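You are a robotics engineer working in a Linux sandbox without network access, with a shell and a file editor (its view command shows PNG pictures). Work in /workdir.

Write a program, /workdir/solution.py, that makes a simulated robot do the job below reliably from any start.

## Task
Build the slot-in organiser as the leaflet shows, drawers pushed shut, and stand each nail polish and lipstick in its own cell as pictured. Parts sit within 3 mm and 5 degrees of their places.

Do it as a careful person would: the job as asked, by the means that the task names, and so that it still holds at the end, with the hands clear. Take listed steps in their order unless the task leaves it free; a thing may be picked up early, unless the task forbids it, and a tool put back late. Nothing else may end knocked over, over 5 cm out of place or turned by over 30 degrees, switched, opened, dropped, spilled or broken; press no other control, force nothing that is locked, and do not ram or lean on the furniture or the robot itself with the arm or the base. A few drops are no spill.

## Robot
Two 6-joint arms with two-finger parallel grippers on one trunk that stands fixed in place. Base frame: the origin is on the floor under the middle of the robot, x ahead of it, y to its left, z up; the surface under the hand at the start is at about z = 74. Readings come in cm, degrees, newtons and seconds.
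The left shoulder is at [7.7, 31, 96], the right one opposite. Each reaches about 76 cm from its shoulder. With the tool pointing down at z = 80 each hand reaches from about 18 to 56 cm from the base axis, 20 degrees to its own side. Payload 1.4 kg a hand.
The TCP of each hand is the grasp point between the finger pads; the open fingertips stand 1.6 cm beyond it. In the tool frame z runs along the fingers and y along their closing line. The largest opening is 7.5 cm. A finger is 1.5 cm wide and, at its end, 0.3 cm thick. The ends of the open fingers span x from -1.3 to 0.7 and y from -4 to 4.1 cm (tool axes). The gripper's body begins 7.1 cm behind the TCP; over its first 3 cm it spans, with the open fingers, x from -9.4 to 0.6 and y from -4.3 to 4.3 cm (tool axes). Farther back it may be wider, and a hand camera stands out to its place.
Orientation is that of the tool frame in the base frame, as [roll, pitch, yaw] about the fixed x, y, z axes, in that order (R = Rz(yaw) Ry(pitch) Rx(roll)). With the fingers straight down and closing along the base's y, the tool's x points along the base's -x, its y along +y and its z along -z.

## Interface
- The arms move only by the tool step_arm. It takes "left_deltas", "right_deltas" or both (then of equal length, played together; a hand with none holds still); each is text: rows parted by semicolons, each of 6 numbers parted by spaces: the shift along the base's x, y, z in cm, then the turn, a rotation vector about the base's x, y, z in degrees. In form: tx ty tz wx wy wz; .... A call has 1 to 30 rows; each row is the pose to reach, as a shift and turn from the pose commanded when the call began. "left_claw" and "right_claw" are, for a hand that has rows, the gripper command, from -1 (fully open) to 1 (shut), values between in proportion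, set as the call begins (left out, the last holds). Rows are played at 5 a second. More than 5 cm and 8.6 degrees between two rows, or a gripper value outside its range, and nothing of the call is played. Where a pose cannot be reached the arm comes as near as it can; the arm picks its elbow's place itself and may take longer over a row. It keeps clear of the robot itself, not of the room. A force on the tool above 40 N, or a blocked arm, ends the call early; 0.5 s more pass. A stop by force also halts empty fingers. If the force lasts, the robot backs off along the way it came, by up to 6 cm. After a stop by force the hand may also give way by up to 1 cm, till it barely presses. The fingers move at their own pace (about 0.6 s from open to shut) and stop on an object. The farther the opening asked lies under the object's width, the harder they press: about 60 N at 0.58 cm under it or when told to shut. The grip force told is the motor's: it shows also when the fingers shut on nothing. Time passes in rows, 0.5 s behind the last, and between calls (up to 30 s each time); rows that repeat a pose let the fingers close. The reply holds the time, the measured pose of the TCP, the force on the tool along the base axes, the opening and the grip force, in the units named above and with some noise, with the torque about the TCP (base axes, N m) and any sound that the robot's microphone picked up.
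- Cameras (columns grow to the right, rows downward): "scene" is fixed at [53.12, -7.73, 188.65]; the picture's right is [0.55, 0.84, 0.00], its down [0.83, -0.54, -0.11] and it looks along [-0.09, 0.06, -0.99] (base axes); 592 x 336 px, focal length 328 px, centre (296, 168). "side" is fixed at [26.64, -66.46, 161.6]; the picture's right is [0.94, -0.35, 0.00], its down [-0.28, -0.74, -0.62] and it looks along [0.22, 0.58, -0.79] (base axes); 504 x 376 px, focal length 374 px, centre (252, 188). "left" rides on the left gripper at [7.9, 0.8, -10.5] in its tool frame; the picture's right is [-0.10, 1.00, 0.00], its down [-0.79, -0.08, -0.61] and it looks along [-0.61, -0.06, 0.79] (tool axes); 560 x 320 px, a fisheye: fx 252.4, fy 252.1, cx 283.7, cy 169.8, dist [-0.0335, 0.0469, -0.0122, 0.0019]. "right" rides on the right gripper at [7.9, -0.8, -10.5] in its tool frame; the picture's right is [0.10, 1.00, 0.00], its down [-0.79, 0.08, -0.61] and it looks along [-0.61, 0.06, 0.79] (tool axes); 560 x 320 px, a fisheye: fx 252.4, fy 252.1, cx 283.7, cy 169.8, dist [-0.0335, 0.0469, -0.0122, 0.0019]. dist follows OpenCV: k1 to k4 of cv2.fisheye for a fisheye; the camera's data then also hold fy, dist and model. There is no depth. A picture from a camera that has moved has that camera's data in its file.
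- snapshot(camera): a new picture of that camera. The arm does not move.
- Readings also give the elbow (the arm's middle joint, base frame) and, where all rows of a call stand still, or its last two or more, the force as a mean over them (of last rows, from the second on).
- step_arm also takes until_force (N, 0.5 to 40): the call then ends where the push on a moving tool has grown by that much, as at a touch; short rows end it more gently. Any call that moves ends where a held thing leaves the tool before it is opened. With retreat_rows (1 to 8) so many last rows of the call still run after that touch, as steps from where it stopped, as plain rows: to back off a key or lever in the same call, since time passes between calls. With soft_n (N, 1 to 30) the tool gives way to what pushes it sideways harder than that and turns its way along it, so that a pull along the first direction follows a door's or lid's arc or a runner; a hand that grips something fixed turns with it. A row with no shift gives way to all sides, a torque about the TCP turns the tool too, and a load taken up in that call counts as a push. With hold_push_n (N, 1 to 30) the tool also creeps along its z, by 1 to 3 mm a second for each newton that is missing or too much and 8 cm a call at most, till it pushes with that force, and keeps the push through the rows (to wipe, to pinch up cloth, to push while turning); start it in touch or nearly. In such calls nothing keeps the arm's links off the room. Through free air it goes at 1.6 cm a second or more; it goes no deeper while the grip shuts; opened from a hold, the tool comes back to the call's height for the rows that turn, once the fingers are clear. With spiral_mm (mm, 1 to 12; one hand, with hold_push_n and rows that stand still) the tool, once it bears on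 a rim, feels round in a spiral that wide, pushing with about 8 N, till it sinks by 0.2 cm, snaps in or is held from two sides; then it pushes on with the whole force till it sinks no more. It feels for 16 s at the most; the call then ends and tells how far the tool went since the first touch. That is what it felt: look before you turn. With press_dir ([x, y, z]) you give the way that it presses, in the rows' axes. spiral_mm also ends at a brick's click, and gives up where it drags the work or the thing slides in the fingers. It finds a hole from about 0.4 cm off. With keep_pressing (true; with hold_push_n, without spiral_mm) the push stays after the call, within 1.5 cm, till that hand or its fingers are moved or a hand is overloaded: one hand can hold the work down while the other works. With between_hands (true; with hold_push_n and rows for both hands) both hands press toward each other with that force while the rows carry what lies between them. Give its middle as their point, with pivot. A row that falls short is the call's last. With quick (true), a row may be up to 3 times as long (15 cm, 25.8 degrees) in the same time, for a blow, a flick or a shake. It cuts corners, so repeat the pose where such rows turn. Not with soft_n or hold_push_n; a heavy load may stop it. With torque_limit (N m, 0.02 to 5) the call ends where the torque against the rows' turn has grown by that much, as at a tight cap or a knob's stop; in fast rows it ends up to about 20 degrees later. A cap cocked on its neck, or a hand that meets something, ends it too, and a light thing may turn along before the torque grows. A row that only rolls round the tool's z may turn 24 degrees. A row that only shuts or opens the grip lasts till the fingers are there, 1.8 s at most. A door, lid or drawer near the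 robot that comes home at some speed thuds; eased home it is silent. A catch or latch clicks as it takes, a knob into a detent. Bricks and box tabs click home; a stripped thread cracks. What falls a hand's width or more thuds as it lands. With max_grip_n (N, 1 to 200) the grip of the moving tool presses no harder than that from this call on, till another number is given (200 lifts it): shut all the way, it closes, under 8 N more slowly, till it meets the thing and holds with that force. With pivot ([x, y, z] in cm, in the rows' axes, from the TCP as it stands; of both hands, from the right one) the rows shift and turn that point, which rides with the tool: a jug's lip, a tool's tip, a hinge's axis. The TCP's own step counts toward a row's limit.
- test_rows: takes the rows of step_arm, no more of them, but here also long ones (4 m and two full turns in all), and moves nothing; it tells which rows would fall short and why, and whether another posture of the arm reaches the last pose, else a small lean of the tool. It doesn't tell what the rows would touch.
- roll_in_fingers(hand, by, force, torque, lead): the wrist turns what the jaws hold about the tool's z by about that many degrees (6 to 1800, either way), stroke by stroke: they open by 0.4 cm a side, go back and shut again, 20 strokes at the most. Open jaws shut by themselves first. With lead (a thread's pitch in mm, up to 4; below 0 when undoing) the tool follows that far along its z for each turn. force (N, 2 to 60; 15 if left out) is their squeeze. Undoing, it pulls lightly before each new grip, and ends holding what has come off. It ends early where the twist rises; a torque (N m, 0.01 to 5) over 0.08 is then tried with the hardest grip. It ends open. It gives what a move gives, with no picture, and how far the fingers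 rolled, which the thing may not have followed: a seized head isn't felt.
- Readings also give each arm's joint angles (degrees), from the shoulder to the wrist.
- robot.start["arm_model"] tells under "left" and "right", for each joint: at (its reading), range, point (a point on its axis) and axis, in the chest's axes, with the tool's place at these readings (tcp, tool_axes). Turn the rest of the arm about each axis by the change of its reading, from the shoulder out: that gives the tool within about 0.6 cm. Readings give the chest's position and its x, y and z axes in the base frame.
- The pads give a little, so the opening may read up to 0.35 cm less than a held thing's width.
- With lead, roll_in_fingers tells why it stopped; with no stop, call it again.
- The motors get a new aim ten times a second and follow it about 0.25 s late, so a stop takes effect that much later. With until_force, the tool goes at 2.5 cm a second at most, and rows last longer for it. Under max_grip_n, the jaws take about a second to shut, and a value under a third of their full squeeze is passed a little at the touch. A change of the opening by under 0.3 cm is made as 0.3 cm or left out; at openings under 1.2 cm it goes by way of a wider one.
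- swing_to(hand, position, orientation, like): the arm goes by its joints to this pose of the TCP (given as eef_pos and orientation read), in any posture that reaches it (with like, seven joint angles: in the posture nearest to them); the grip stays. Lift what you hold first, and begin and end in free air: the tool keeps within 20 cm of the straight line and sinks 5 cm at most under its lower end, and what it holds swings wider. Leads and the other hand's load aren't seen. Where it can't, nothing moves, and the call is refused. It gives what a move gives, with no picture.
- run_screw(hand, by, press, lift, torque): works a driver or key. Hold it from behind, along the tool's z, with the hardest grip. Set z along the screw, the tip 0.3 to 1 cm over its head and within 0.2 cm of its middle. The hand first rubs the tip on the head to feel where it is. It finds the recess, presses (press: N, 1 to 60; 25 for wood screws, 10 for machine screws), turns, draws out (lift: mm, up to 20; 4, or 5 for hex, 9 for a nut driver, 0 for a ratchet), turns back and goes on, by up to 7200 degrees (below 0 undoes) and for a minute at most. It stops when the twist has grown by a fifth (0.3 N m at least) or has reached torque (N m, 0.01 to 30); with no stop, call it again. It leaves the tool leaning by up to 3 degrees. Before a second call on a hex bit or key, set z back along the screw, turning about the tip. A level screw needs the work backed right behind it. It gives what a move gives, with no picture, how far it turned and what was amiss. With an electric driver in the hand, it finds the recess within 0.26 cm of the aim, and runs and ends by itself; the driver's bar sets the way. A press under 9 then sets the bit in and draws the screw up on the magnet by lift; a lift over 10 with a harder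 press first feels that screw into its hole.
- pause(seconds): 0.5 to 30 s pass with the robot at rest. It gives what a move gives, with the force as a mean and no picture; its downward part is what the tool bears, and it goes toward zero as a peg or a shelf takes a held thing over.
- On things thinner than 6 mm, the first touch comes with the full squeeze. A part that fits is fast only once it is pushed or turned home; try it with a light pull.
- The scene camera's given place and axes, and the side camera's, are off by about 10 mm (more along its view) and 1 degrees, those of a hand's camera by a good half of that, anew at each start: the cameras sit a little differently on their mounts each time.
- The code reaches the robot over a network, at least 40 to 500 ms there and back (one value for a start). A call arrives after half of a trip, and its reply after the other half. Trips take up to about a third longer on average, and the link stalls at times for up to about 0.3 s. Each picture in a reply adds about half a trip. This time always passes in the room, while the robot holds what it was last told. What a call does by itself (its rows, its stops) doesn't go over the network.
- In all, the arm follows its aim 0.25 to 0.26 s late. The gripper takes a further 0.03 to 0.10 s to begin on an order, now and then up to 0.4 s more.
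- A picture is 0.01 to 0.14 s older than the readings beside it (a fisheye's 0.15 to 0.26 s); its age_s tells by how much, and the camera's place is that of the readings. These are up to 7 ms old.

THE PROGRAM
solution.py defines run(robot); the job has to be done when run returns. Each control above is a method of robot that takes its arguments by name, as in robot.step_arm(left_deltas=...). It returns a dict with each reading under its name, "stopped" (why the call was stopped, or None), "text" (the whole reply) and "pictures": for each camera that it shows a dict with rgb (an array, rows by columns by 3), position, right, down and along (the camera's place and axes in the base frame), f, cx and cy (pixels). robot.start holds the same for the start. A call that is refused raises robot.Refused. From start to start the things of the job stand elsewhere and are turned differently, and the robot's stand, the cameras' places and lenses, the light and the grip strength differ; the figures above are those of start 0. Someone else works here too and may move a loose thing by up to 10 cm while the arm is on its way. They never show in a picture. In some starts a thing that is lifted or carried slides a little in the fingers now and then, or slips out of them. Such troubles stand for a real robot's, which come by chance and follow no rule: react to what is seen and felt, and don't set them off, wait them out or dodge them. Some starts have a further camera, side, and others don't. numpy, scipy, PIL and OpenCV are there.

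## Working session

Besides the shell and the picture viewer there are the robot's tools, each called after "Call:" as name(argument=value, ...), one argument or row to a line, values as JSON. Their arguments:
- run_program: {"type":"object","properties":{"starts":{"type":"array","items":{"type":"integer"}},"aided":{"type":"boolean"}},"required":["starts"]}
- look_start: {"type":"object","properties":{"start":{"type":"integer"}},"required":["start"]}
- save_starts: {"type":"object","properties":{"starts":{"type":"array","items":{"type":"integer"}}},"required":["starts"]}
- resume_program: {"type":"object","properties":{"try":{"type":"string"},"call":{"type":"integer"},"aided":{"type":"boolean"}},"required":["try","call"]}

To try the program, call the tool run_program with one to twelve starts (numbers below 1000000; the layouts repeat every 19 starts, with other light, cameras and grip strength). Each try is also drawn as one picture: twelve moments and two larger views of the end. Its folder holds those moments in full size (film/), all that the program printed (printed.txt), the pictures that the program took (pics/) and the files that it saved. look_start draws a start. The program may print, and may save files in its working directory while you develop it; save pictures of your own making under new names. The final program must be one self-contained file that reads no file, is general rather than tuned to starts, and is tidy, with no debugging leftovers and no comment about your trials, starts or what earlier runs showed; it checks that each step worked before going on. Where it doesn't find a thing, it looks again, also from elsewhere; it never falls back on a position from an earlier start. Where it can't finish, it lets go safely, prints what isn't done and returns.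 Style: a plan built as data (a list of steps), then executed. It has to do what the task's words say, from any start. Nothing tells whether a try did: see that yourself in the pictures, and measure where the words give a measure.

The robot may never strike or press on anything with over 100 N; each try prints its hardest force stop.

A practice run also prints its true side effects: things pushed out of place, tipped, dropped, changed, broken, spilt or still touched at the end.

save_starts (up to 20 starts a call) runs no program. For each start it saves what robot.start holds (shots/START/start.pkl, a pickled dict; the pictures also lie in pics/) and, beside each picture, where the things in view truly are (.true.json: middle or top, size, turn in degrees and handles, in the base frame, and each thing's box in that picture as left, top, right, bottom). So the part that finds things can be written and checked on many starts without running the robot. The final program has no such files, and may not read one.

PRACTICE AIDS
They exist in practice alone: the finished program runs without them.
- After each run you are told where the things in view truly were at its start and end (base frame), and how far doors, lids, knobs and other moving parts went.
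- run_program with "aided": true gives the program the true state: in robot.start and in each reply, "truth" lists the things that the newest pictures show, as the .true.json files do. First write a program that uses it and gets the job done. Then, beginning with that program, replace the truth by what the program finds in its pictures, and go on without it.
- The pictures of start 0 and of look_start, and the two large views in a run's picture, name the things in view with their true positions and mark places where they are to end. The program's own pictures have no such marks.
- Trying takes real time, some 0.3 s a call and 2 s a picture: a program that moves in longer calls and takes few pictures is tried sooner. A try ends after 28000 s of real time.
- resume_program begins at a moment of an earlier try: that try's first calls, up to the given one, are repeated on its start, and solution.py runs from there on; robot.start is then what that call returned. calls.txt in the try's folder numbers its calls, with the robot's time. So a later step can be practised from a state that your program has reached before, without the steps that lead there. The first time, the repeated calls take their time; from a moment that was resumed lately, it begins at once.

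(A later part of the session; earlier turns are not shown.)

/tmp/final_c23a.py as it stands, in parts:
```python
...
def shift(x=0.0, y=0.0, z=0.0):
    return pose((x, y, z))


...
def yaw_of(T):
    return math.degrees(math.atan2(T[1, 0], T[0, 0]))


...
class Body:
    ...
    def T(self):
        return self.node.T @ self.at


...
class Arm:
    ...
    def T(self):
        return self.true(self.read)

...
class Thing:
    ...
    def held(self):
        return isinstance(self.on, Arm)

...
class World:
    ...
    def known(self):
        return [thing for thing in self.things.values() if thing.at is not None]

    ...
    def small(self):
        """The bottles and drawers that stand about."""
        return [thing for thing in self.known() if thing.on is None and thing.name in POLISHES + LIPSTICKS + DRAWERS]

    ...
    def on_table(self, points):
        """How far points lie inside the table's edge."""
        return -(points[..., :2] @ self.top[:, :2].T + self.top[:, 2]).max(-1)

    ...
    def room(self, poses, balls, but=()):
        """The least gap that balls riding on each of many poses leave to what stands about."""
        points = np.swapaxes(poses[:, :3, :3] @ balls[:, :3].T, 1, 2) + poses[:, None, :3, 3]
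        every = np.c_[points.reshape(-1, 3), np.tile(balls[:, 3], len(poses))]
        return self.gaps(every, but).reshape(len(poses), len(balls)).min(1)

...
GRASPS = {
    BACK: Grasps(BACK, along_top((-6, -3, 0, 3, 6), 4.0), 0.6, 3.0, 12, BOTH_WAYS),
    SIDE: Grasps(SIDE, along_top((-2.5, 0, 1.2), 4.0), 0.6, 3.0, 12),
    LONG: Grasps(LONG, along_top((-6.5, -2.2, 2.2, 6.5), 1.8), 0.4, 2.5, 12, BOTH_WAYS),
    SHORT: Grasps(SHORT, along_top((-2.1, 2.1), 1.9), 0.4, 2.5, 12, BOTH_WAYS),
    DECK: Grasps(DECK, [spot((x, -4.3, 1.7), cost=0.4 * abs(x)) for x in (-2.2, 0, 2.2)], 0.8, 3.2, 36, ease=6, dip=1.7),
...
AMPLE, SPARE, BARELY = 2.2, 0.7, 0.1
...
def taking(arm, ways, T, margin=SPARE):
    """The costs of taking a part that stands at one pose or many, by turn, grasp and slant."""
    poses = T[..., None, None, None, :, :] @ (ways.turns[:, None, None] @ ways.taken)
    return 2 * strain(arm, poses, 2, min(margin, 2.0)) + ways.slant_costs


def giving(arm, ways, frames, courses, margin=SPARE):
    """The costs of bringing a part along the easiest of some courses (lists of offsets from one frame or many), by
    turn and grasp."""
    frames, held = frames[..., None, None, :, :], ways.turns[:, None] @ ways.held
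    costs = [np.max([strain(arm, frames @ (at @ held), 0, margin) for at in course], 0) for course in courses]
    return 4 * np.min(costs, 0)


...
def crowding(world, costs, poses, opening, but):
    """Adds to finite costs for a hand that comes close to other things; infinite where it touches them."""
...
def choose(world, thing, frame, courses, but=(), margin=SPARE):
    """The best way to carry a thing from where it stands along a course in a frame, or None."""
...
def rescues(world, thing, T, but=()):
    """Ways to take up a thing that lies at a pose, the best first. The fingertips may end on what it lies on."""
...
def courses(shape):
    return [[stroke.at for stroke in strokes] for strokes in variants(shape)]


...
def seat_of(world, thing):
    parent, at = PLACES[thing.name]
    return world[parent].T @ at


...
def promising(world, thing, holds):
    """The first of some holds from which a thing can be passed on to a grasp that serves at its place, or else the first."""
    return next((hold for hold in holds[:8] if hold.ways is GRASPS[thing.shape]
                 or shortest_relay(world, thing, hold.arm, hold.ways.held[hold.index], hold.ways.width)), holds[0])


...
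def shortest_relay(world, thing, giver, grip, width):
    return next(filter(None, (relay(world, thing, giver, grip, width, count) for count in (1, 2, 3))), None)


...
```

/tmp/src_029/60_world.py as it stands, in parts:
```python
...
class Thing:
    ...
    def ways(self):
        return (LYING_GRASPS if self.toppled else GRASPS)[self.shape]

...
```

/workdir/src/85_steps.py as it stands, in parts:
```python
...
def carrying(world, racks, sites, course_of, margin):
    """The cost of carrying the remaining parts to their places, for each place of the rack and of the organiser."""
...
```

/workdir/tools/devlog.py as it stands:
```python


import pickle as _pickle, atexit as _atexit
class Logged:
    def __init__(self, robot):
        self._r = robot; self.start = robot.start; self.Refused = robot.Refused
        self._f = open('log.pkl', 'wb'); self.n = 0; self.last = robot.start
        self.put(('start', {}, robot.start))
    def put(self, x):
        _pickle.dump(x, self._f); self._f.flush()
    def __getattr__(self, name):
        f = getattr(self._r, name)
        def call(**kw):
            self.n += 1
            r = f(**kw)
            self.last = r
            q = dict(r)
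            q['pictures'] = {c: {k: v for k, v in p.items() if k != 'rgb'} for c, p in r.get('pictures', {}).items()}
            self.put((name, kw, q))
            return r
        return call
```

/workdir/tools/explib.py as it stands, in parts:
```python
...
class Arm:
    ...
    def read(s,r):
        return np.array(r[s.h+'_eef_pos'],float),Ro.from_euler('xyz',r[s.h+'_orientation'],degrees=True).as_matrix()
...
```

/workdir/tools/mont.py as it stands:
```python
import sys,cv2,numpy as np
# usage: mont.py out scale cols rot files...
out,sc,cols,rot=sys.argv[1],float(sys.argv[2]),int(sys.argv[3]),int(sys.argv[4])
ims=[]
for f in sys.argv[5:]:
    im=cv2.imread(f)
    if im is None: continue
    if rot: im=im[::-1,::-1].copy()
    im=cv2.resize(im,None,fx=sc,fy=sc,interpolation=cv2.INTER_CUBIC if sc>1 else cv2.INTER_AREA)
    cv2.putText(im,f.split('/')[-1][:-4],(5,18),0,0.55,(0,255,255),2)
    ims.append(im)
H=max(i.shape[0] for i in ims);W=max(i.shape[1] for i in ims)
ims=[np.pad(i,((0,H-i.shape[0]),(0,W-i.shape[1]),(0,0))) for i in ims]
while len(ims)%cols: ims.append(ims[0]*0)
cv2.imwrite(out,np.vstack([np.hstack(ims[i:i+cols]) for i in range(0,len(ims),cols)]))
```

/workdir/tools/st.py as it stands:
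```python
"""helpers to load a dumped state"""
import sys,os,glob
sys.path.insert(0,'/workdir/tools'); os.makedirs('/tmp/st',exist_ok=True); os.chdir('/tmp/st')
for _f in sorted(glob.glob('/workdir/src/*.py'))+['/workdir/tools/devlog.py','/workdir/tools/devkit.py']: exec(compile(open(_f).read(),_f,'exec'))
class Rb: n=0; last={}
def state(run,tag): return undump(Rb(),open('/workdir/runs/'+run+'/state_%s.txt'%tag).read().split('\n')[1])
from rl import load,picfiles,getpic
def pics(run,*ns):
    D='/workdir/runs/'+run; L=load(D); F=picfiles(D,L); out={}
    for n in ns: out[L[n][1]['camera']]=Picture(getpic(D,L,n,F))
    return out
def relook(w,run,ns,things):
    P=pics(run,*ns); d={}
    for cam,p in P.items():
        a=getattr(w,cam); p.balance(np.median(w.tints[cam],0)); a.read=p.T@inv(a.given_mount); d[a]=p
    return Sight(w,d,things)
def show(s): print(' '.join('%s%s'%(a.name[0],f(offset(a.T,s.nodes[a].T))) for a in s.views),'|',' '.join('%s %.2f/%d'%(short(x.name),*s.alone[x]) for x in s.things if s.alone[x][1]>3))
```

```bash
cd /workdir && echo ---233 && grep -n "find purple" runs/063_start233/dev.txt | head -3 | cut -c1-150; awk '/^## 24 fit_in purple lipstick 0/{p=1} p{print; n++} n>70{exit}' runs/063_start233/dev.txt | cut -c1-170
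```

```text
---233
16:  find purple lipstick 1.79 [68.5 37.7 74.0] yaw 0 tilt 0
945:  find purple lipstick -0.45 [36.5 1.8 75.7] yaw -156 tilt 72
952:  find purple lipstick 0.22 [44.3 3.5 76.3] yaw 15 tilt 45
## 24 fit_in purple lipstick 0
  SEIZE left ways 0 cost 9.5 [0.0 0.0 5.2] tool tilt 40
    c659 t1233 l n30 at[65.1 34.1 87.6] off[-0.10 0.03 0.19 0.2 -0.3 -0.0] F[-0 0 -0] w3.39/0
    c660 t1234 l n2 at[65.1 34.1 87.6] off[-0.10 0.03 0.19 0.1 -0.2 -0.0] F[0 1 0] w3.39/0
  L661 0.1s l[0.52 -0.13 0.87 1.8 -1.8 -1.3] | purlip 0.87/74 rac 0.69/36
    c662 t1236 l n2 at[65.1 34.1 87.5] off[-0.12 0.06 0.15 0.0 -0.3 0.1] F[-0 0 0] w3.98/0
    c663 t1237 l n6 at[66.2 35.2 85.1] off[-0.11 0.01 0.12 -0.0 -0.5 -0.2] F[-1 -0 1] w3.98/0
  L664 0.1s l[-0.02 -0.01 0.07 0.1 -0.2 -0.1] | purlip 0.82/85 rac 0.58/40
    c665 t1240 l n11 at[68.4 36.3 82.2] off[0.04 -0.04 0.04 0.3 -0.0 0.1] F[-2 0 -0] w3.98/0
    c666 t1242 l n4 at[68.5 36.4 82.1] off[0.08 0.03 0.02 0.1 -0.1 -0.2] F[0 0 1] w2.11/58
    c667 t1244 l n8 at[68.5 36.4 83.6] off[0.02 -0.03 -0.30 0.0 0.1 -0.2] F[2 -1 0] w2.11/58
    c668 t1248 r n19 at[21.1 -42.6 103.0] off[0.20 -0.02 -0.09 0.1 0.1 0.3] F[0 1 -0] w7.46/0
    c669 t1256 l n30 at[36.7 -3.4 97.6] off[-0.17 0.85 0.16 0.5 1.6 -0.9] F[-1 3 -1] w2.11/58
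    c670 t1257 l n4 at[36.8 -4.3 97.4] off[-0.09 0.01 -0.02 -0.2 0.0 -0.2] F[0 0 -1] w2.11/58
    c671 t1264 r n28 at[35.7 -22.8 109.4] off[0.01 -0.22 0.04 -0.4 -0.1 -0.1] F[-0 -1 -0] w7.46/0
  L673 0.5s l[-0.13 0.02 0.10 2.5 -1.1 -1.0] r[0.24 -0.04 -0.06 0.2 0.1 -0.0] | purlip 0.68/88 dec 0.90/223 middiv 0.92/40 londiv 0.91/68 blupol 0.80/64 yelpol 0.91/60 ba
    c674 t1268 l n14 at[36.8 -4.2 92.0] off[-0.02 0.05 -0.11 -0.1 -0.1 -0.0] F[-2 3 -2] w2.11/58
  L676 0.4s l[-0.05 -0.05 -0.12 0.3 -0.1 -0.1] r[-0.01 0.01 -0.02 0.0 -0.0 0.1] | purlip 0.61/85 dec 0.89/353 middiv 0.77/28 londiv 0.87/59 blupol 0.79/50 yelpol 0.81/44 
    c677 t1270 l n4 at[36.6 -4.3 92.1] off[-0.09 -0.05 -0.07 0.2 -0.3 -0.1] F[-1 1 -1] w2.11/58
  L679 0.4s l[-0.00 0.06 0.04 -0.1 0.2 0.1] r[0.01 -0.00 -0.01 0.0 0.0 -0.1] | purlip 0.56/86 dec 0.88/358 middiv 0.77/25 londiv 0.91/58 blupol 0.74/49 yelpol 0.84/42 bas
    c680 t1272 l n8 at[36.6 -4.5 89.1] off[-0.00 -0.12 0.07 -0.1 -0.2 -0.1] F[-1 -1 2] w2.11/58
   stroke spot [0.12 0.02 0.67] want [0.00 0.00 0.60] rot [0.2 -0.0 -0.1] want [0.0 0.0 0.0]
    c681 t1274 l n7 at[36.6 -4.4 88.3] off[0.01 -0.02 -0.05 0.2 -0.0 -0.1] F[-0 1 1] w2.11/58
   stroke spot [0.00 0.02 -0.10] want [0.00 0.00 -0.05] rot [0.0 0.1 -0.1] want [0.0 0.0 0.0]
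    c682 t1276 l n4 at[36.4 -4.4 88.0] off[-0.27 0.03 -0.40 0.3 0.5 -0.1] F[-1 1 -0] w2.11/58
   stroke spot [-0.07 -0.32 -0.41] want [0.00 0.00 0.00] rot [-0.5 0.3 -0.1] want [0.0 0.0 0.0]
    c683 t1277 l n3 at[36.4 -4.5 88.1] off[0.00 -0.15 0.02 -0.0 -0.0 -0.1] F[-1 -0 -0] w2.11/58
  L685 0.5s l[-0.11 0.02 0.06 -0.1 0.1 -0.1] r[-0.01 0.06 -0.05 -0.0 0.1 0.1] | purlip 0.28/55 dec 0.80/411 middiv 0.79/24 londiv 0.83/39 blupol 0.65/39 yelpol 0.87/28 ba
  L685w 0.6s l[-0.18 0.03 0.11 -0.3 0.1 -0.2] r[-0.02 0.03 -0.05 0.0 0.1 0.1] | purlip 0.29/57 dec 0.80/415 middiv 0.79/24 londiv 0.84/39 blupol 0.63/39 yelpol 0.88/28 ba
  L685w 0.6s l[-0.18 0.07 0.11 -0.2 0.1 -0.0] r[-0.06 0.05 -0.05 0.0 0.1 0.2] | purlip 0.52/61 dec 0.80/412 middiv 0.78/24 londiv 0.85/35 blupol 0.64/41 yelpol 0.89/30 ba
    c686 t1281 l n8 at[38.2 -3.9 89.0] off[0.15 -0.03 0.09 0.1 -0.3 0.1] F[-1 1 -1] w2.11/58
   stroke spot [0.01 0.19 0.69] want [0.00 0.00 0.60] rot [0.3 0.2 0.1] want [0.0 0.0 0.0]
    c687 t1283 l n7 at[38.2 -3.9 88.3] off[0.18 -0.04 0.04 -0.0 -0.2 0.1] F[-0 0 -1] w2.11/58
   stroke spot [0.05 0.20 -0.01] want [0.00 0.00 -0.05] rot [0.2 -0.0 0.1] want [0.0 0.0 0.0]
    c688 t1285 l n4 at[38.1 -3.9 88.1] off[0.04 -0.01 -0.21 0.1 0.1 0.1] F[-0 0 -0] w2.11/58
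   stroke spot [-0.00 0.03 -0.21] want [0.00 0.00 0.00] rot [-0.1 0.1 0.1] want [0.0 0.0 0.0]
    c689 t1286 l n3 at[38.1 -4.0 88.2] off[0.07 -0.08 0.04 -0.0 -0.0 -0.1] F[-0 -2 1] w2.11/58
  L691 0.5s l[0.17 -0.08 -0.14 -0.7 0.1 -0.1] r[-0.06 -0.05 0.02 0.0 0.1 0.0] | purlip 0.42/69 dec 0.91/454 middiv 0.87/28 londiv 0.87/61 blupol 0.62/42 yelpol 0.86/14 ba
  L691w 0.7s l[0.20 -0.11 -0.17 -0.9 0.2 -0.1] r[0.03 -0.08 -0.01 -0.1 -0.1 0.1] | purlip 0.47/69 dec 0.91/452 middiv 0.86/28 londiv 0.86/64 blupol 0.63/41 yelpol 0.88/13
  L691w 0.7s l[0.23 -0.11 -0.18 -0.9 0.2 -0.1] r[0.02 -0.06 -0.01 -0.1 -0.1 0.1] | purlip 0.41/83 dec 0.91/454 middiv 0.86/28 londiv 0.86/63 blupol 0.65/41 yelpol 0.85/14
  L691w 0.7s l[0.16 -0.12 -0.15 -0.9 0.2 -0.1] r[0.03 -0.11 0.01 -0.1 -0.1 0.1] | purlip 0.56/60 dec 0.91/453 middiv 0.84/29 londiv 0.87/62 blupol 0.62/42 yelpol 0.88/13 
  L691w 0.7s l[0.25 -0.11 -0.19 -0.9 0.2 -0.1] r[0.03 -0.03 -0.00 -0.1 -0.1 0.1] | purlip 0.48/61 dec 0.91/450 middiv 0.83/29 londiv 0.85/65 blupol 0.64/43 yelpol 0.85/14
  L691w 0.7s l[0.25 -0.08 -0.19 -0.8 0.2 0.0] r[-0.03 -0.02 -0.02 -0.1 -0.0 0.2] | purlip 0.55/50 dec 0.91/454 middiv 0.84/28 londiv 0.84/63 blupol 0.61/42 yelpol 0.91/11
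    c692 t1293 l n8 at[38.1 -3.8 88.6] off[0.09 -0.16 -0.03 -0.1 -0.3 0.2] F[0 -1 -0] w2.11/59
   stroke spot [0.17 0.13 0.57] want [0.00 0.00 0.60] rot [0.3 -0.1 0.2] want [0.0 0.0 0.0]
    c693 t1295 l n7 at[38.1 -3.7 88.2] off[0.08 -0.09 0.17 -0.3 -0.2 -0.2] F[1 -2 3] w2.11/58
   stroke spot [0.13 0.10 0.12] want [0.00 0.00 -0.05] rot [0.2 -0.3 -0.1] want [0.0 0.0 0.0]
    c694 t1296 l n4 at[38.1 -3.7 88.2] off[0.07 -0.05 0.09 -0.3 -0.1 -0.3] F[1 0 1] w2.11/58
   stroke spot [0.09 0.08 0.09] want [0.00 0.00 0.00] rot [0.1 -0.3 -0.2] want [0.0 0.0 0.0]
    c695 t1297 l n3 at[38.1 -3.6 88.2] off[0.02 0.02 0.08 -0.1 -0.2 0.0] F[1 -1 -0] w2.11/58
  L697 0.5s l[0.08 -0.02 0.04 -0.1 0.1 -0.0] r[-0.04 -0.02 0.02 0.0 0.0 0.0] | purlip 0.48/71 dec 0.89/457 middiv 0.82/27 londiv 0.86/65 blupol 0.67/44 yelpol 0.71/11 bas
   misfit 0.46 [0.00 -0.14 -0.11 -0.5 0.1 -0.2]
    c698 t1299 l n2 at[38.0 -3.6 88.2] off[-0.03 0.09 0.07 -0.0 -0.1 0.1] F[1 0 -1] w3.42/0
    c699 t1302 l n10 at[37.1 -4.2 91.9] off[0.11 0.04 -0.08 0.1 0.3 -0.0] F[0 -1 0] w3.42/0
  L701 0.5s l[-0.10 0.02 0.05 -0.1 -0.1 -0.1] r[-0.03 0.05 -0.02 -0.1 0.1 0.0] | purlip 0.30/88 dec 0.89/412 middiv 0.77/21 londiv 0.85/61 blupol 0.78/55 yelpol 0.70/38 b
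    c702 t1306 l n13 at[34.1 2.2 100.4] off[0.11 -0.03 -0.05 0.2 -0.1 -0.0] F[1 -1 0] w3.42/0
    c703 t1307 l n2 at[34.0 2.2 100.4] off[0.08 -0.01 -0.03 0.1 -0.3 -0.0] F[1 0 0] w7.42/0
  L704 0.3s l[-0.12 -0.40 0.53 -1.7 1.4 -1.3] | purlip 0.17/34 dec 0.89/138 middiv 0.59/26 londiv 0.56/23 blupol 0.72/32 yelpol 0.88/28 bas 0.54/20
    c705 t1309 l n6 at[30.4 2.0 99.4] off[0.07 -0.03 -0.05 0.3 -0.0 0.1] F[2 -0 0] w7.42/0
  L706 0.3s l[0.01 0.30 0.12 0.6 -0.0 -0.3] | purlip 0.32/36 dec 0.76/227 middiv 0.44/22 londiv 0.46/13 blupol 0.69/19 yelpol 0.87/27 bas 0.62/83
  L706w 0.4s l[-0.03 0.49 0.15 1.0 -0.0 -0.5] | purlip 0.32/36 dec 0.81/223 middiv 0.46/22 londiv 0.52/13 blupol 0.72/19 yelpol 0.91/27 bas 0.65/82
FAILED the purple lipstick is not where it was
== f24_0 call 706 cpu 109
## 24 fit_in purple lipstick 1
    c707 t1312 l n6 at[32.3 7.1 93.2] off[-0.42 0.07 -0.24 0.1 0.1 0.0] F[-0 0 -0] w7.42/0
  find base 1.19 [39.7 0.4 74.0] yaw 91 tilt 0
  L708 0.5s l[0.13 -0.27 -0.27 -0.6 0.1 -0.3] | bas 0.70/72 dec 0.87/254 londiv 0.61/27 lefdiv 0.87/27 rigdiv 0.81/10 middiv 0.89/18 teapol 0.85/35 yelpol 0.85/22 blupol 
  L708 0.5s l[0.13 -0.25 -0.32 -0.7 0.3 -0.5] | bas 0.70/72 dec 0.87/254 londiv 0.59/27 lefdiv 0.87/27 rigdiv 0.80/10 middiv 0.89/18 teapol 0.85/35 yelpol 0.85/22 blupol 
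  SEIZE left ways 0 cost 3.5 [0.0 0.0 5.2] tool tilt 10
    c709 t1322 l n30 at[36.4 -3.8 99.1] off[0.08 0.67 3.62 -4.5 -1.8 3.8] F[-2 3 -2] w7.42/0
    c710 t1323 l n6 at[36.3 -4.5 95.4] off[0.00 0.01 -0.07 -0.2 -0.1 -0.1] F[0 0 0] w7.42/0
```

```bash
cd /workdir && R=runs/063_start233; ls $R/L06[6-9]* $R/L07[01]* | xargs -n1 basename | tr '\n' ' '; python3 tools/mont.py v/t233.png 0.6 3 0 $R/L0673.jpg $R/L0679.jpg $R/L0685.jpg $R/L0697.jpg $R/L0701.jpg $R/L0704.jpg
```

```text
L0661.jpg L0664.jpg L0673.jpg L0676.jpg L0679.jpg L0685.jpg L0685w.jpg L0691.jpg L0691w.jpg L0697.jpg L0701.jpg L0704.jpg L0706.jpg L0706w.jpg L0708.jpg L0711.jpg L0715.jpg L0718.jpg 
```

View /workdir/v/t233.png

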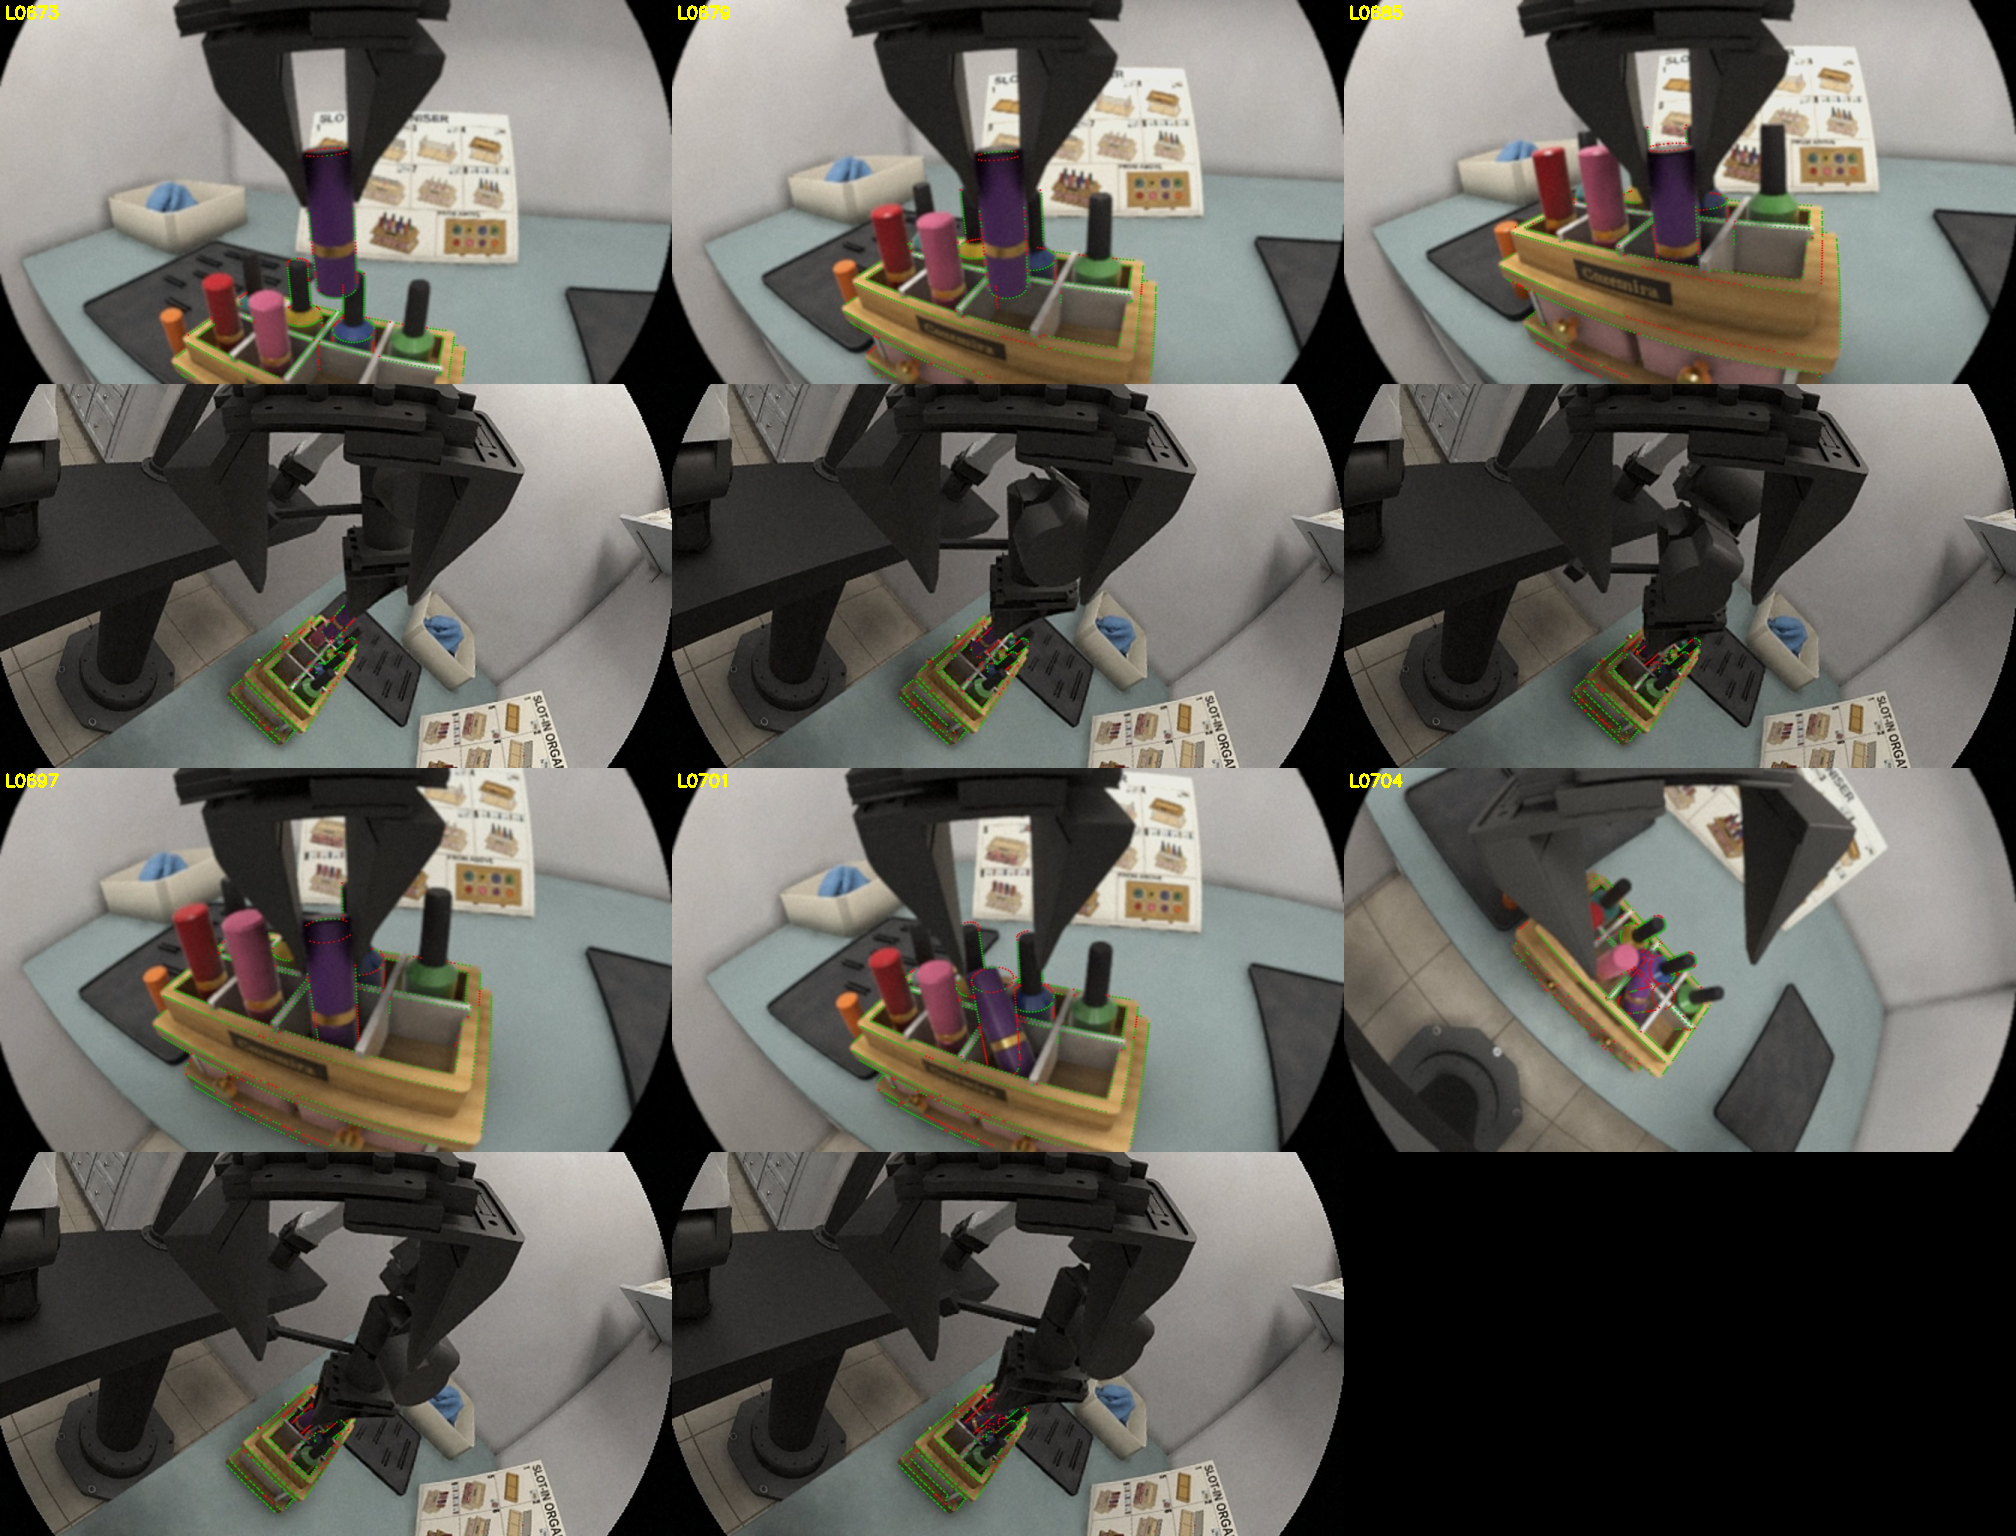

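```bash
cd /workdir && awk '/^## 24 fit_in purple lipstick 1/{p=1} p{print; n++} n>42{exit}' runs/063_start233/dev.txt | grep -v "^    c" | cut -c1-150; sed -n 135,150p src/60_world.py; sed -n 236,262p src/60_world.py; grep -n "class Round" -A22 src/30_shapes.py | head -40; grep -n "LIPSTICKS\b" src/30_shapes.py | head -4; cat runs/063_start233/state_f24_1.txt | head -1
```

```text
## 24 fit_in purple lipstick 1
  find base 1.19 [39.7 0.4 74.0] yaw 91 tilt 0
  L708 0.5s l[0.13 -0.27 -0.27 -0.6 0.1 -0.3] | bas 0.70/72 dec 0.87/254 londiv 0.61/27 lefdiv 0.87/27 rigdiv 0.81/10 middiv 0.89/18 teapol 0.85/35 ye
  L708 0.5s l[0.13 -0.25 -0.32 -0.7 0.3 -0.5] | bas 0.70/72 dec 0.87/254 londiv 0.59/27 lefdiv 0.87/27 rigdiv 0.80/10 middiv 0.89/18 teapol 0.85/35 ye
  SEIZE left ways 0 cost 3.5 [0.0 0.0 5.2] tool tilt 10
  L711 0.3s l[0.14 -0.75 -0.01 -0.7 0.3 -0.6] | purlip 0.23/38 dec 0.87/270 londiv 0.81/85 rigdiv 1.00/33 middiv 0.71/41 blupol 0.77/28 pinlip 0.58/36
FAILED the purple lipstick is not where it was
== f24_1 call 711 cpu 113
## 24 fit_in purple lipstick 2
  L715 0.3s r[-0.15 0.14 -0.75 -0.8 -0.2 -0.4] | blupol 0.90/20 pinlip 0.89/20 grepol 0.88/21 yelpol 0.78/20 londiv 0.80/17 rigdiv 0.92/9 middiv 0.58/
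     judged -0.23 c [39.2 -0.2 78.6] tilt 39
     judged -0.41 c [37.8 -1.6 77.5] tilt 110
     judged -0.46 c [40.3 1.5 77.4] tilt 66
     judged -0.44 c [37.2 -0.8 76.7] tilt 81
     judged 0.57 c [38.4 -2.7 84.7] tilt 1
  L718 0.3s l[0.20 0.43 -0.12 0.4 0.6 -0.6] | blupol 0.65/32 pinlip 0.76/35 grepol 0.97/31 yelpol 0.92/28 londiv 0.57/19 rigdiv 0.81/17 middiv 0.65/17
     judged -0.41 c [44.4 -2.8 78.7] tilt 29
     judged -0.66 c [43.0 -2.3 79.1] tilt 24
     judged -0.22 c [45.2 -3.0 78.2] tilt 12
     judged -0.51 c [44.0 -2.7 78.2] tilt 15
     judged 0.27 c [38.4 -2.6 84.8] tilt 1
  EXAMINED False purlip c[37.9 -2.3 84.9] yaw 31 tilt 0
     judged -0.54 c [39.0 -1.0 77.1] tilt 117
     judged -0.45 c [38.1 -1.3 76.8] tilt 72
     judged -0.61 c [37.8 -1.9 77.9] tilt 160
     judged -0.68 c [38.4 -0.7 76.1] tilt 100
  find purple lipstick -0.45 [36.5 1.8 75.7] yaw -156 tilt 72
  L722 0.2s r[0.35 -0.17 -0.23 -0.0 0.2 -0.3] | bas 0.67/71 dec 0.75/194 middiv 0.55/26 pinlip 0.87/43 londiv 0.61/33 yelpol 0.44/29 lefdiv 0.89/6
     judged -0.61 c [45.9 7.6 77.0] tilt 51
     judged -0.52 c [45.9 6.2 77.6] tilt 37
     judged -0.60 c [45.7 5.9 78.0] tilt 160
     judged 0.22 c [45.5 5.9 78.9] tilt 45
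  find purple lipstick 0.22 [44.3 3.5 76.3] yaw 15 tilt 45

    def floor(self, point):
        """The height of what a thing stands on at a point."""
        on_tray = any((np.abs(apply(inv(tray.T), point)[:2]) < tray.shape.hull[1, :2]).all() for tray in self.trays())
        return TABLE + TRAY_FLOOR * on_tray

    def on_table(self, points):
        """How far points lie inside the table's edge."""
        return -(points[..., :2] @ self.top[:, :2].T + self.top[:, 2]).max(-1)

    def play(self, arm, readings, push=(0, 0, 0), spot=(0, 0, 0), rest=0, claw=None, nudges=()):
        """Takes a hand through readings, one for each row, while its push changes to the one given; nudges add
        to the push row by row."""
        shares = np.r_[np.minimum(1, np.arange(1, len(readings) + 1) / min(len(readings), 5)), np.ones(rest)][:, None]
        pushes, spots = arm.push + shares * (push - arm.push), arm.spot + shares * (spot - arm.spot)
        pushes[:len(nudges)] += np.reshape(nudges, (-1, 3))
        """For each ball the distance (up to 5) to the table, the walls, the trunk and what no hand holds."""
        least = np.min([balls[:, 2] - balls[:, 3] - TABLE, trunk_gaps(balls, balls[:, 3]) + 0.5]
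                       + [arm.wall_gaps(balls, balls[:, 3]) for arm in self.arms], 0)
        return self.gaps_to_things(balls, but, least)

    def gaps_to_things(self, balls, but=(), least=5.0):
        least = np.minimum(least, np.full(len(balls), 5.0))
        for thing in self.known() + self.fixtures:
            if thing not in but and not thing.held:
                T = thing.T
                close = gaps_to_boxes(balls, T, thing.shape.hull[None]) < least
                least[close] = np.minimum(least[close], gaps_to_boxes(balls[close], T, thing.shape.boxes))
        return least

    def implausible(self, thing, T):
        """How far a thing at a pose would sink into others, float over them or lie beyond the table's edge."""
        gap = self.gaps(moved(T, thing.balls), [thing] + self.fixtures).min()
        return ramp(-gap, 0.3, 1.5) + ramp(gap, 0.8, 4.0) + ramp(self.on_table(apply(T, thing.middle)), 0, -3)

    def room(self, poses, balls, but=()):
        """The least gap that balls riding on each of many poses leave to what stands about."""
        points = np.swapaxes(poses[:, :3, :3] @ balls[:, :3].T, 1, 2) + poses[:, None, :3, 3]
        every = np.c_[points.reshape(-1, 3), np.tile(balls[:, 3], len(poses))]
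        return self.gaps(every, but).reshape(len(poses), len(balls)).min(1)

    def look(self, arms, things):
        """Takes a picture with each of these hands and fits the hands and these things to them."""
106:class Round:
107-    """A stack of upright cylinders, each given as (radius, z from, z to, whether it has the part's colour), on a
108-    foot of its own radius."""
109-
110-    def __init__(self, material, foot, *drums):
111-        self.material, self.foot, self.drums = material, foot, drums
112-        self.boxes = np.array([slab(2 * r, 2 * r, z0, z1) for r, z0, z1, _ in drums])
113-        self.hull = np.array([self.boxes[:, 0].min(0), self.boxes[:, 1].max(0)])
114-        radius, z0, z1, _ = drums[0]
115-        self.skin = np.array([(radius * math.cos(a), radius * math.sin(a), z)
116-                              for a in np.arange(12) * math.pi / 6 for z in (z0, z1)])
117-
118-    def outline(self, eye):
119-        """As for a solid: the two flanks of each cylinder, the rim of its top and the near rim of the foot.
120-        The near rim of a black cap does not show."""
121-        pieces, bearing, far = [], math.atan2(eye[1], eye[0]), math.hypot(eye[0], eye[1])
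122-        for radius, z0, z1, coloured in self.drums:
123-            seen = math.acos(min(1.0, radius / max(far, 1e-6)))
124-            for angle in (bearing - seen, bearing + seen) if seen else ():
125-                out = np.array([math.cos(angle), math.sin(angle), 0])
126-                pieces += [np.r_[radius * out + z * UP, UP, out, -out, not coloured]
127-                           for z in np.arange(z0 + 0.15, z1 - 0.1, 0.2)]
128-            for angle in np.arange(0, 2 * math.pi, 0.2 / radius):
193:LIPSTICKS = [colour + " lipstick" for colour in ("red", "pink", "purple", "orange")]
198:          **{name: Round(name.split()[0], *LIPSTICK) for name in LIPSTICKS}}
213:          **{name: ("deck", shift(x, -CELL_Y, DECK_FLOOR)) for name, x in zip(LIPSTICKS, CELLS)}}
951
```

```bash
cd /workdir && cat > /tmp/t222.py <<'E'
exec(open('/workdir/tools/st.py').read())
w=state('063_start222','f13_1')
t=w['long divider']; print(t.T[:3,3], w['rack'].T[:3,3], w.rack_home[:3,3], w.rack_near[:3,3])
for arm in w.arms:
  for m in (SPARE,BARELY):
    take=taking(arm,t.ways,t.T,m).min((0,2)); give=giving(arm,t.ways,seat_of(w,t),courses(t.shape),m).min(0)
    print(arm.name,m,round(take.min(),1),round(give.min(),1),round((take+give).min(),1))
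rack=w['rack']
racks=np.array([rack.T]+[w.rack_home@shift(y=-p) for p in np.arange(0,18,1.5)])
print(np.round(racks[:,0,3],1), np.round(w.on_table(racks[:,:3,3]),1))
for m in (AMPLE,1.45,SPARE): print(m,np.round(carrying(w,racks,w['base'].T[None],courses,m).ravel(),1))
H=rescues(w,t,t.T); print([(h.arm.name,round(h.cost,1),h.ways is GRASPS[t.shape]) for h in H[:6]])
h=promising(w,t,H); r=shortest_relay(w,t,h.arm,h.ways.held[h.index],h.ways.width); print(h.arm.name, r and (r[0].arm.name,r[0].cost,r[0].ways is GRASPS[t.shape]))
E
python3 /tmp/t222.py; grep -n "^def \|^class " src/72_motion.py; grep -n "def approach" -A16 src/72_motion.py; grep -n "def route" -A32 src/72_motion.py | head -60
```

```text
[48.89 16.52 74.48] [45.56 16.53 74.01] [56.92 16.46 74.  ] [45.56 16.53 74.01]
left 0.7 0.1 inf inf
left 0.1 0.0 inf inf
right 0.7 0.7 0.1 0.9
right 0.1 0.6 0.0 0.7
[45.6 56.9 55.4 53.9 52.4 50.9 49.4 47.9 46.4 44.9 43.4 41.9 40.4] [11.9 23.2 21.7 20.2 18.7 17.2 15.7 14.2 12.7 11.2  9.7  8.2  6.7]
2.2 [10.6  inf  inf  inf  inf  inf 13.2 11.9 11.  10.2  9.2  8.3  7.6]
1.45 [ 9.7  inf  inf  inf  inf  inf 11.5 10.6 10.   9.2  8.4  7.5  7. ]
0.7 [ 8.7  inf  inf  inf  inf 11.7 10.5  9.7  9.2  8.4  7.4  6.8  6.2]
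[('left', np.float64(1.4), True), ('left', np.float64(1.4), True), ('left', np.float64(1.5), True), ('left', np.float64(1.5), True), ('left', np.float64(2.0), True), ('left', np.float64(12.8), False)]
left ('right', np.float64(0.26999999999999996), False)
14:class NoWay(Failed):
18:def by_joints(arm, waypoints):
28:def between_arms(world, arm, poses):
35:def detours(arm, start, goal):
49:def route(world, arm, goal, alone):
68:def travel(world, arm, goal):
79:def approach(world, arm, T):
91:def resting(arm):
95:def rest(world, arm):
103:def make_room(world, arm, poses):
109:def vantages(world, arm, points, far=24.0, height=50.0, across=None, spare=()):
137:def look_from(world, arms, points, **wishes):
79:def approach(world, arm, T):
80-    """Takes a hand towards a pose. After a long way without a look it stops as far above it as it takes to be off
81-    sideways without touching anything."""
82-    def safe(stage):
83-        return world.gaps_to_things((arm.laden(stage) + ASTRAY[:, None]).reshape(-1, 4)).min() > 0.3
84-
85-    stages = [arm.within_reach(shift(z=lift) @ T) for lift in (0, 2, 4, 6, 8, 10)]
86-    far = apart(arm.true(arm.seen_at), T)
87-    stages = filter(safe, stages) if far[0] > 10 or far[1] > 25 else iter(stages)
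88-    travel(world, arm, next(stages, arm.within_reach(T)))
89-
90-
91-def resting(arm):
92-    return np.abs(arm.joints - REST).max() < 5
93-
94-
95-def rest(world, arm):
49:def route(world, arm, goal, alone):
50-    """The lowest way to a pose that keeps well clear of everything, or else the clearest; None if all touch."""
51-    def gaps(poses):
52-        gap = world.gaps(np.vstack([arm.laden(T) for T in poses])).reshape(len(poses), -1).min(1)
53-        return gap if alone else np.minimum(gap, between_arms(world, arm, poses) - ARMS_APART + CLEARANCE)
54-
55-    start, best = arm.true(arm.aim), (-np.inf, None)
56-    ends = gaps([start, goal])
57-    for count, way in enumerate(detours(arm, start, goal)):
58-        if best[0] > 0 or best[1] and count > len(LIFTS) + 2:
59-            break
60-        poses = by_joints(arm, [start, *way, goal])
61-        gone = cdist([T[:3, 3] for T in poses], [start[:3, 3], goal[:3, 3]])
62-        gap, wanted = gaps(poses), np.minimum(CLEARANCE, (ends + 0.3 * gone).min(1)) - 0.25
63-        if (gap > np.minimum(0.4, wanted)).all() and (gap - wanted).min() > best[0]:
64-            best = ((gap - wanted).min(), poses)
65-    return best[1]
66-
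67-
68-def travel(world, arm, goal):
69-    """Takes a hand to a pose by a clear way; an empty other hand makes room."""
70-    other = world.other(arm)
71-    poses = route(world, arm, goal, alone=not other.holds and not resting(other))
72-    if not poses:
73-        raise NoWay(f"no clear way for the {arm.name} hand")
74-    make_room(world, arm, poses)
75-    arm.trim *= 0.5
76-    world.glide(arm, poses, 3.0, 7.0, learning=0)
77-
78-
79-def approach(world, arm, T):
80-    """Takes a hand towards a pose. After a long way without a look it stops as far above it as it takes to be off
81-    sideways without touching anything."""
```

```bash
cd /workdir && cat > /tmp/t222.py <<'E'
exec(open('/workdir/tools/st.py').read())
w=state('063_start222','f13_1')
t=w['long divider']; arm=w.right; ways=t.ways; grips=ways.turns[:,None,None]@ways.taken
take=taking(arm,ways,t.T,BARELY); give=giving(arm,ways,seat_of(w,t),courses(t.shape),BARELY)
rough=take.min((0,2))+give.min(0)+ways.costs; print('finite',np.isfinite(rough).sum(), 'take finite',np.isfinite(take.min((0,2))).sum())
tk=take
for back in (0,4): tk=crowding(w,tk,t.T@grips@shift(z=-back),ways.opening,[t])
gv=give
for at in (courses(t.shape)[0][0],courses(t.shape)[0][-1]): gv=crowding(w,gv,seat_of(w,t)@at@ways.turns[:,None]@ways.held,ways.width+1.2,[t])
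for i in np.argsort(rough)[:np.isfinite(rough).sum()][:14]: print(i,ways.spots[i][0,3],round(rough[i],1),np.round([take[:,i].min(),tk[:,i].min(),give[:,i].min(),gv[:,i].min()],1))
rack=w['rack']; T0=rack.at
for p in (0,1.5,3,4.5,6):
    rack.at=T0@shift(y=-p)
    h=choose(w,t,seat_of(w,t),courses(t.shape)); print(p,h and (h.arm.name,round(h.cost,1)), round(w.room(shift(z=.2)@rack.T[None],rack.balls+(0,0,.5,0),[rack]+w.small()+[o for o in w.known() if o.on is rack])[0],1), round(float(w.on_table(rack.T[:3,3])),1))
w=state('063_start222','1') ; w2=state('063_start222','2'); print(w2.site[:3,3],yaw_of(w2.site),w2.rack_near[:3,3])
E
python3 /tmp/t222.py; for r in runs/0[56]*_start{13,32,51,70,89,108,127,146,165,184,222}; do [ -f $r/dev.txt ] && echo $r $(grep -A1 "## 13 fit_in long divider 0" $r/dev.txt | tail -1); done 2>/dev/null; grep -h -A1 "fit_in .* divider 0" runs/05[3589]_*/dev.txt runs/06[03]_*/dev.txt | grep SEIZE | awk '{print int($6/3)*3}' | sort -n | uniq -c | tr '\n' ';'
```

```text
finite 12 take finite 12
1 -6.5 6.1 [1.3 inf 0.1 1.4]
117 6.5 6.1 [1.3 inf 0.1 1.4]
118 6.5 6.4 [2.6 inf 0.1 1.2]
2 -6.5 6.4 [2.6 inf 0.1 1.2]
0 -6.5 6.6 [0.6 inf 0.1 1.7]
116 6.5 6.6 [0.6 inf 0.1 1.7]
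83 2.2 7.5 [2.1 inf 0.1 0.8]
32 -2.2 7.5 [2.1 inf 0.1 0.8]
3 -6.5 7.8 [4.9 inf 0.1 1.1]
119 6.5 7.8 [4.9 inf 0.1 1.1]
84 2.2 8.3 [4.2 inf 0.1 0.8]
33 -2.2 8.3 [4.2 inf 0.1 0.8]
0 None 0.2 11.9
1.5 ('right', np.float64(23.3)) 0.7 10.4
3 ('right', np.float64(16.0)) 0.7 8.9
4.5 ('right', np.float64(10.4)) 0.7 7.4
6 ('right', np.float64(7.2)) 0.7 5.9
[ 46.5 -12.   74. ] -135.0 [40.42 16.43 74.  ]
runs/053_start127 SEIZE right ways 0 cost 6.5 [-6.5 0.0 1.8] tool tilt 21
runs/055_start146 c391 t824 l n25 at[42.8 16.4 84.1] off[-0.04 -0.11 0.07 -0.1 -0.2 0.0] F[-0 1 -0] w7.45/0
runs/059_start165 SEIZE right ways 0 cost 16.7 [-2.2 0.0 1.8] tool tilt 32
runs/060_start184 SEIZE right ways 0 cost 4.9 [-6.5 0.0 1.8] tool tilt 21
runs/063_start222 SEIZE right ways 0 cost 24.9 [-2.2 0.0 1.8] tool tilt 41
     41 0;    213 3;     10 6;      2 9;      1 15;      1 24;
```

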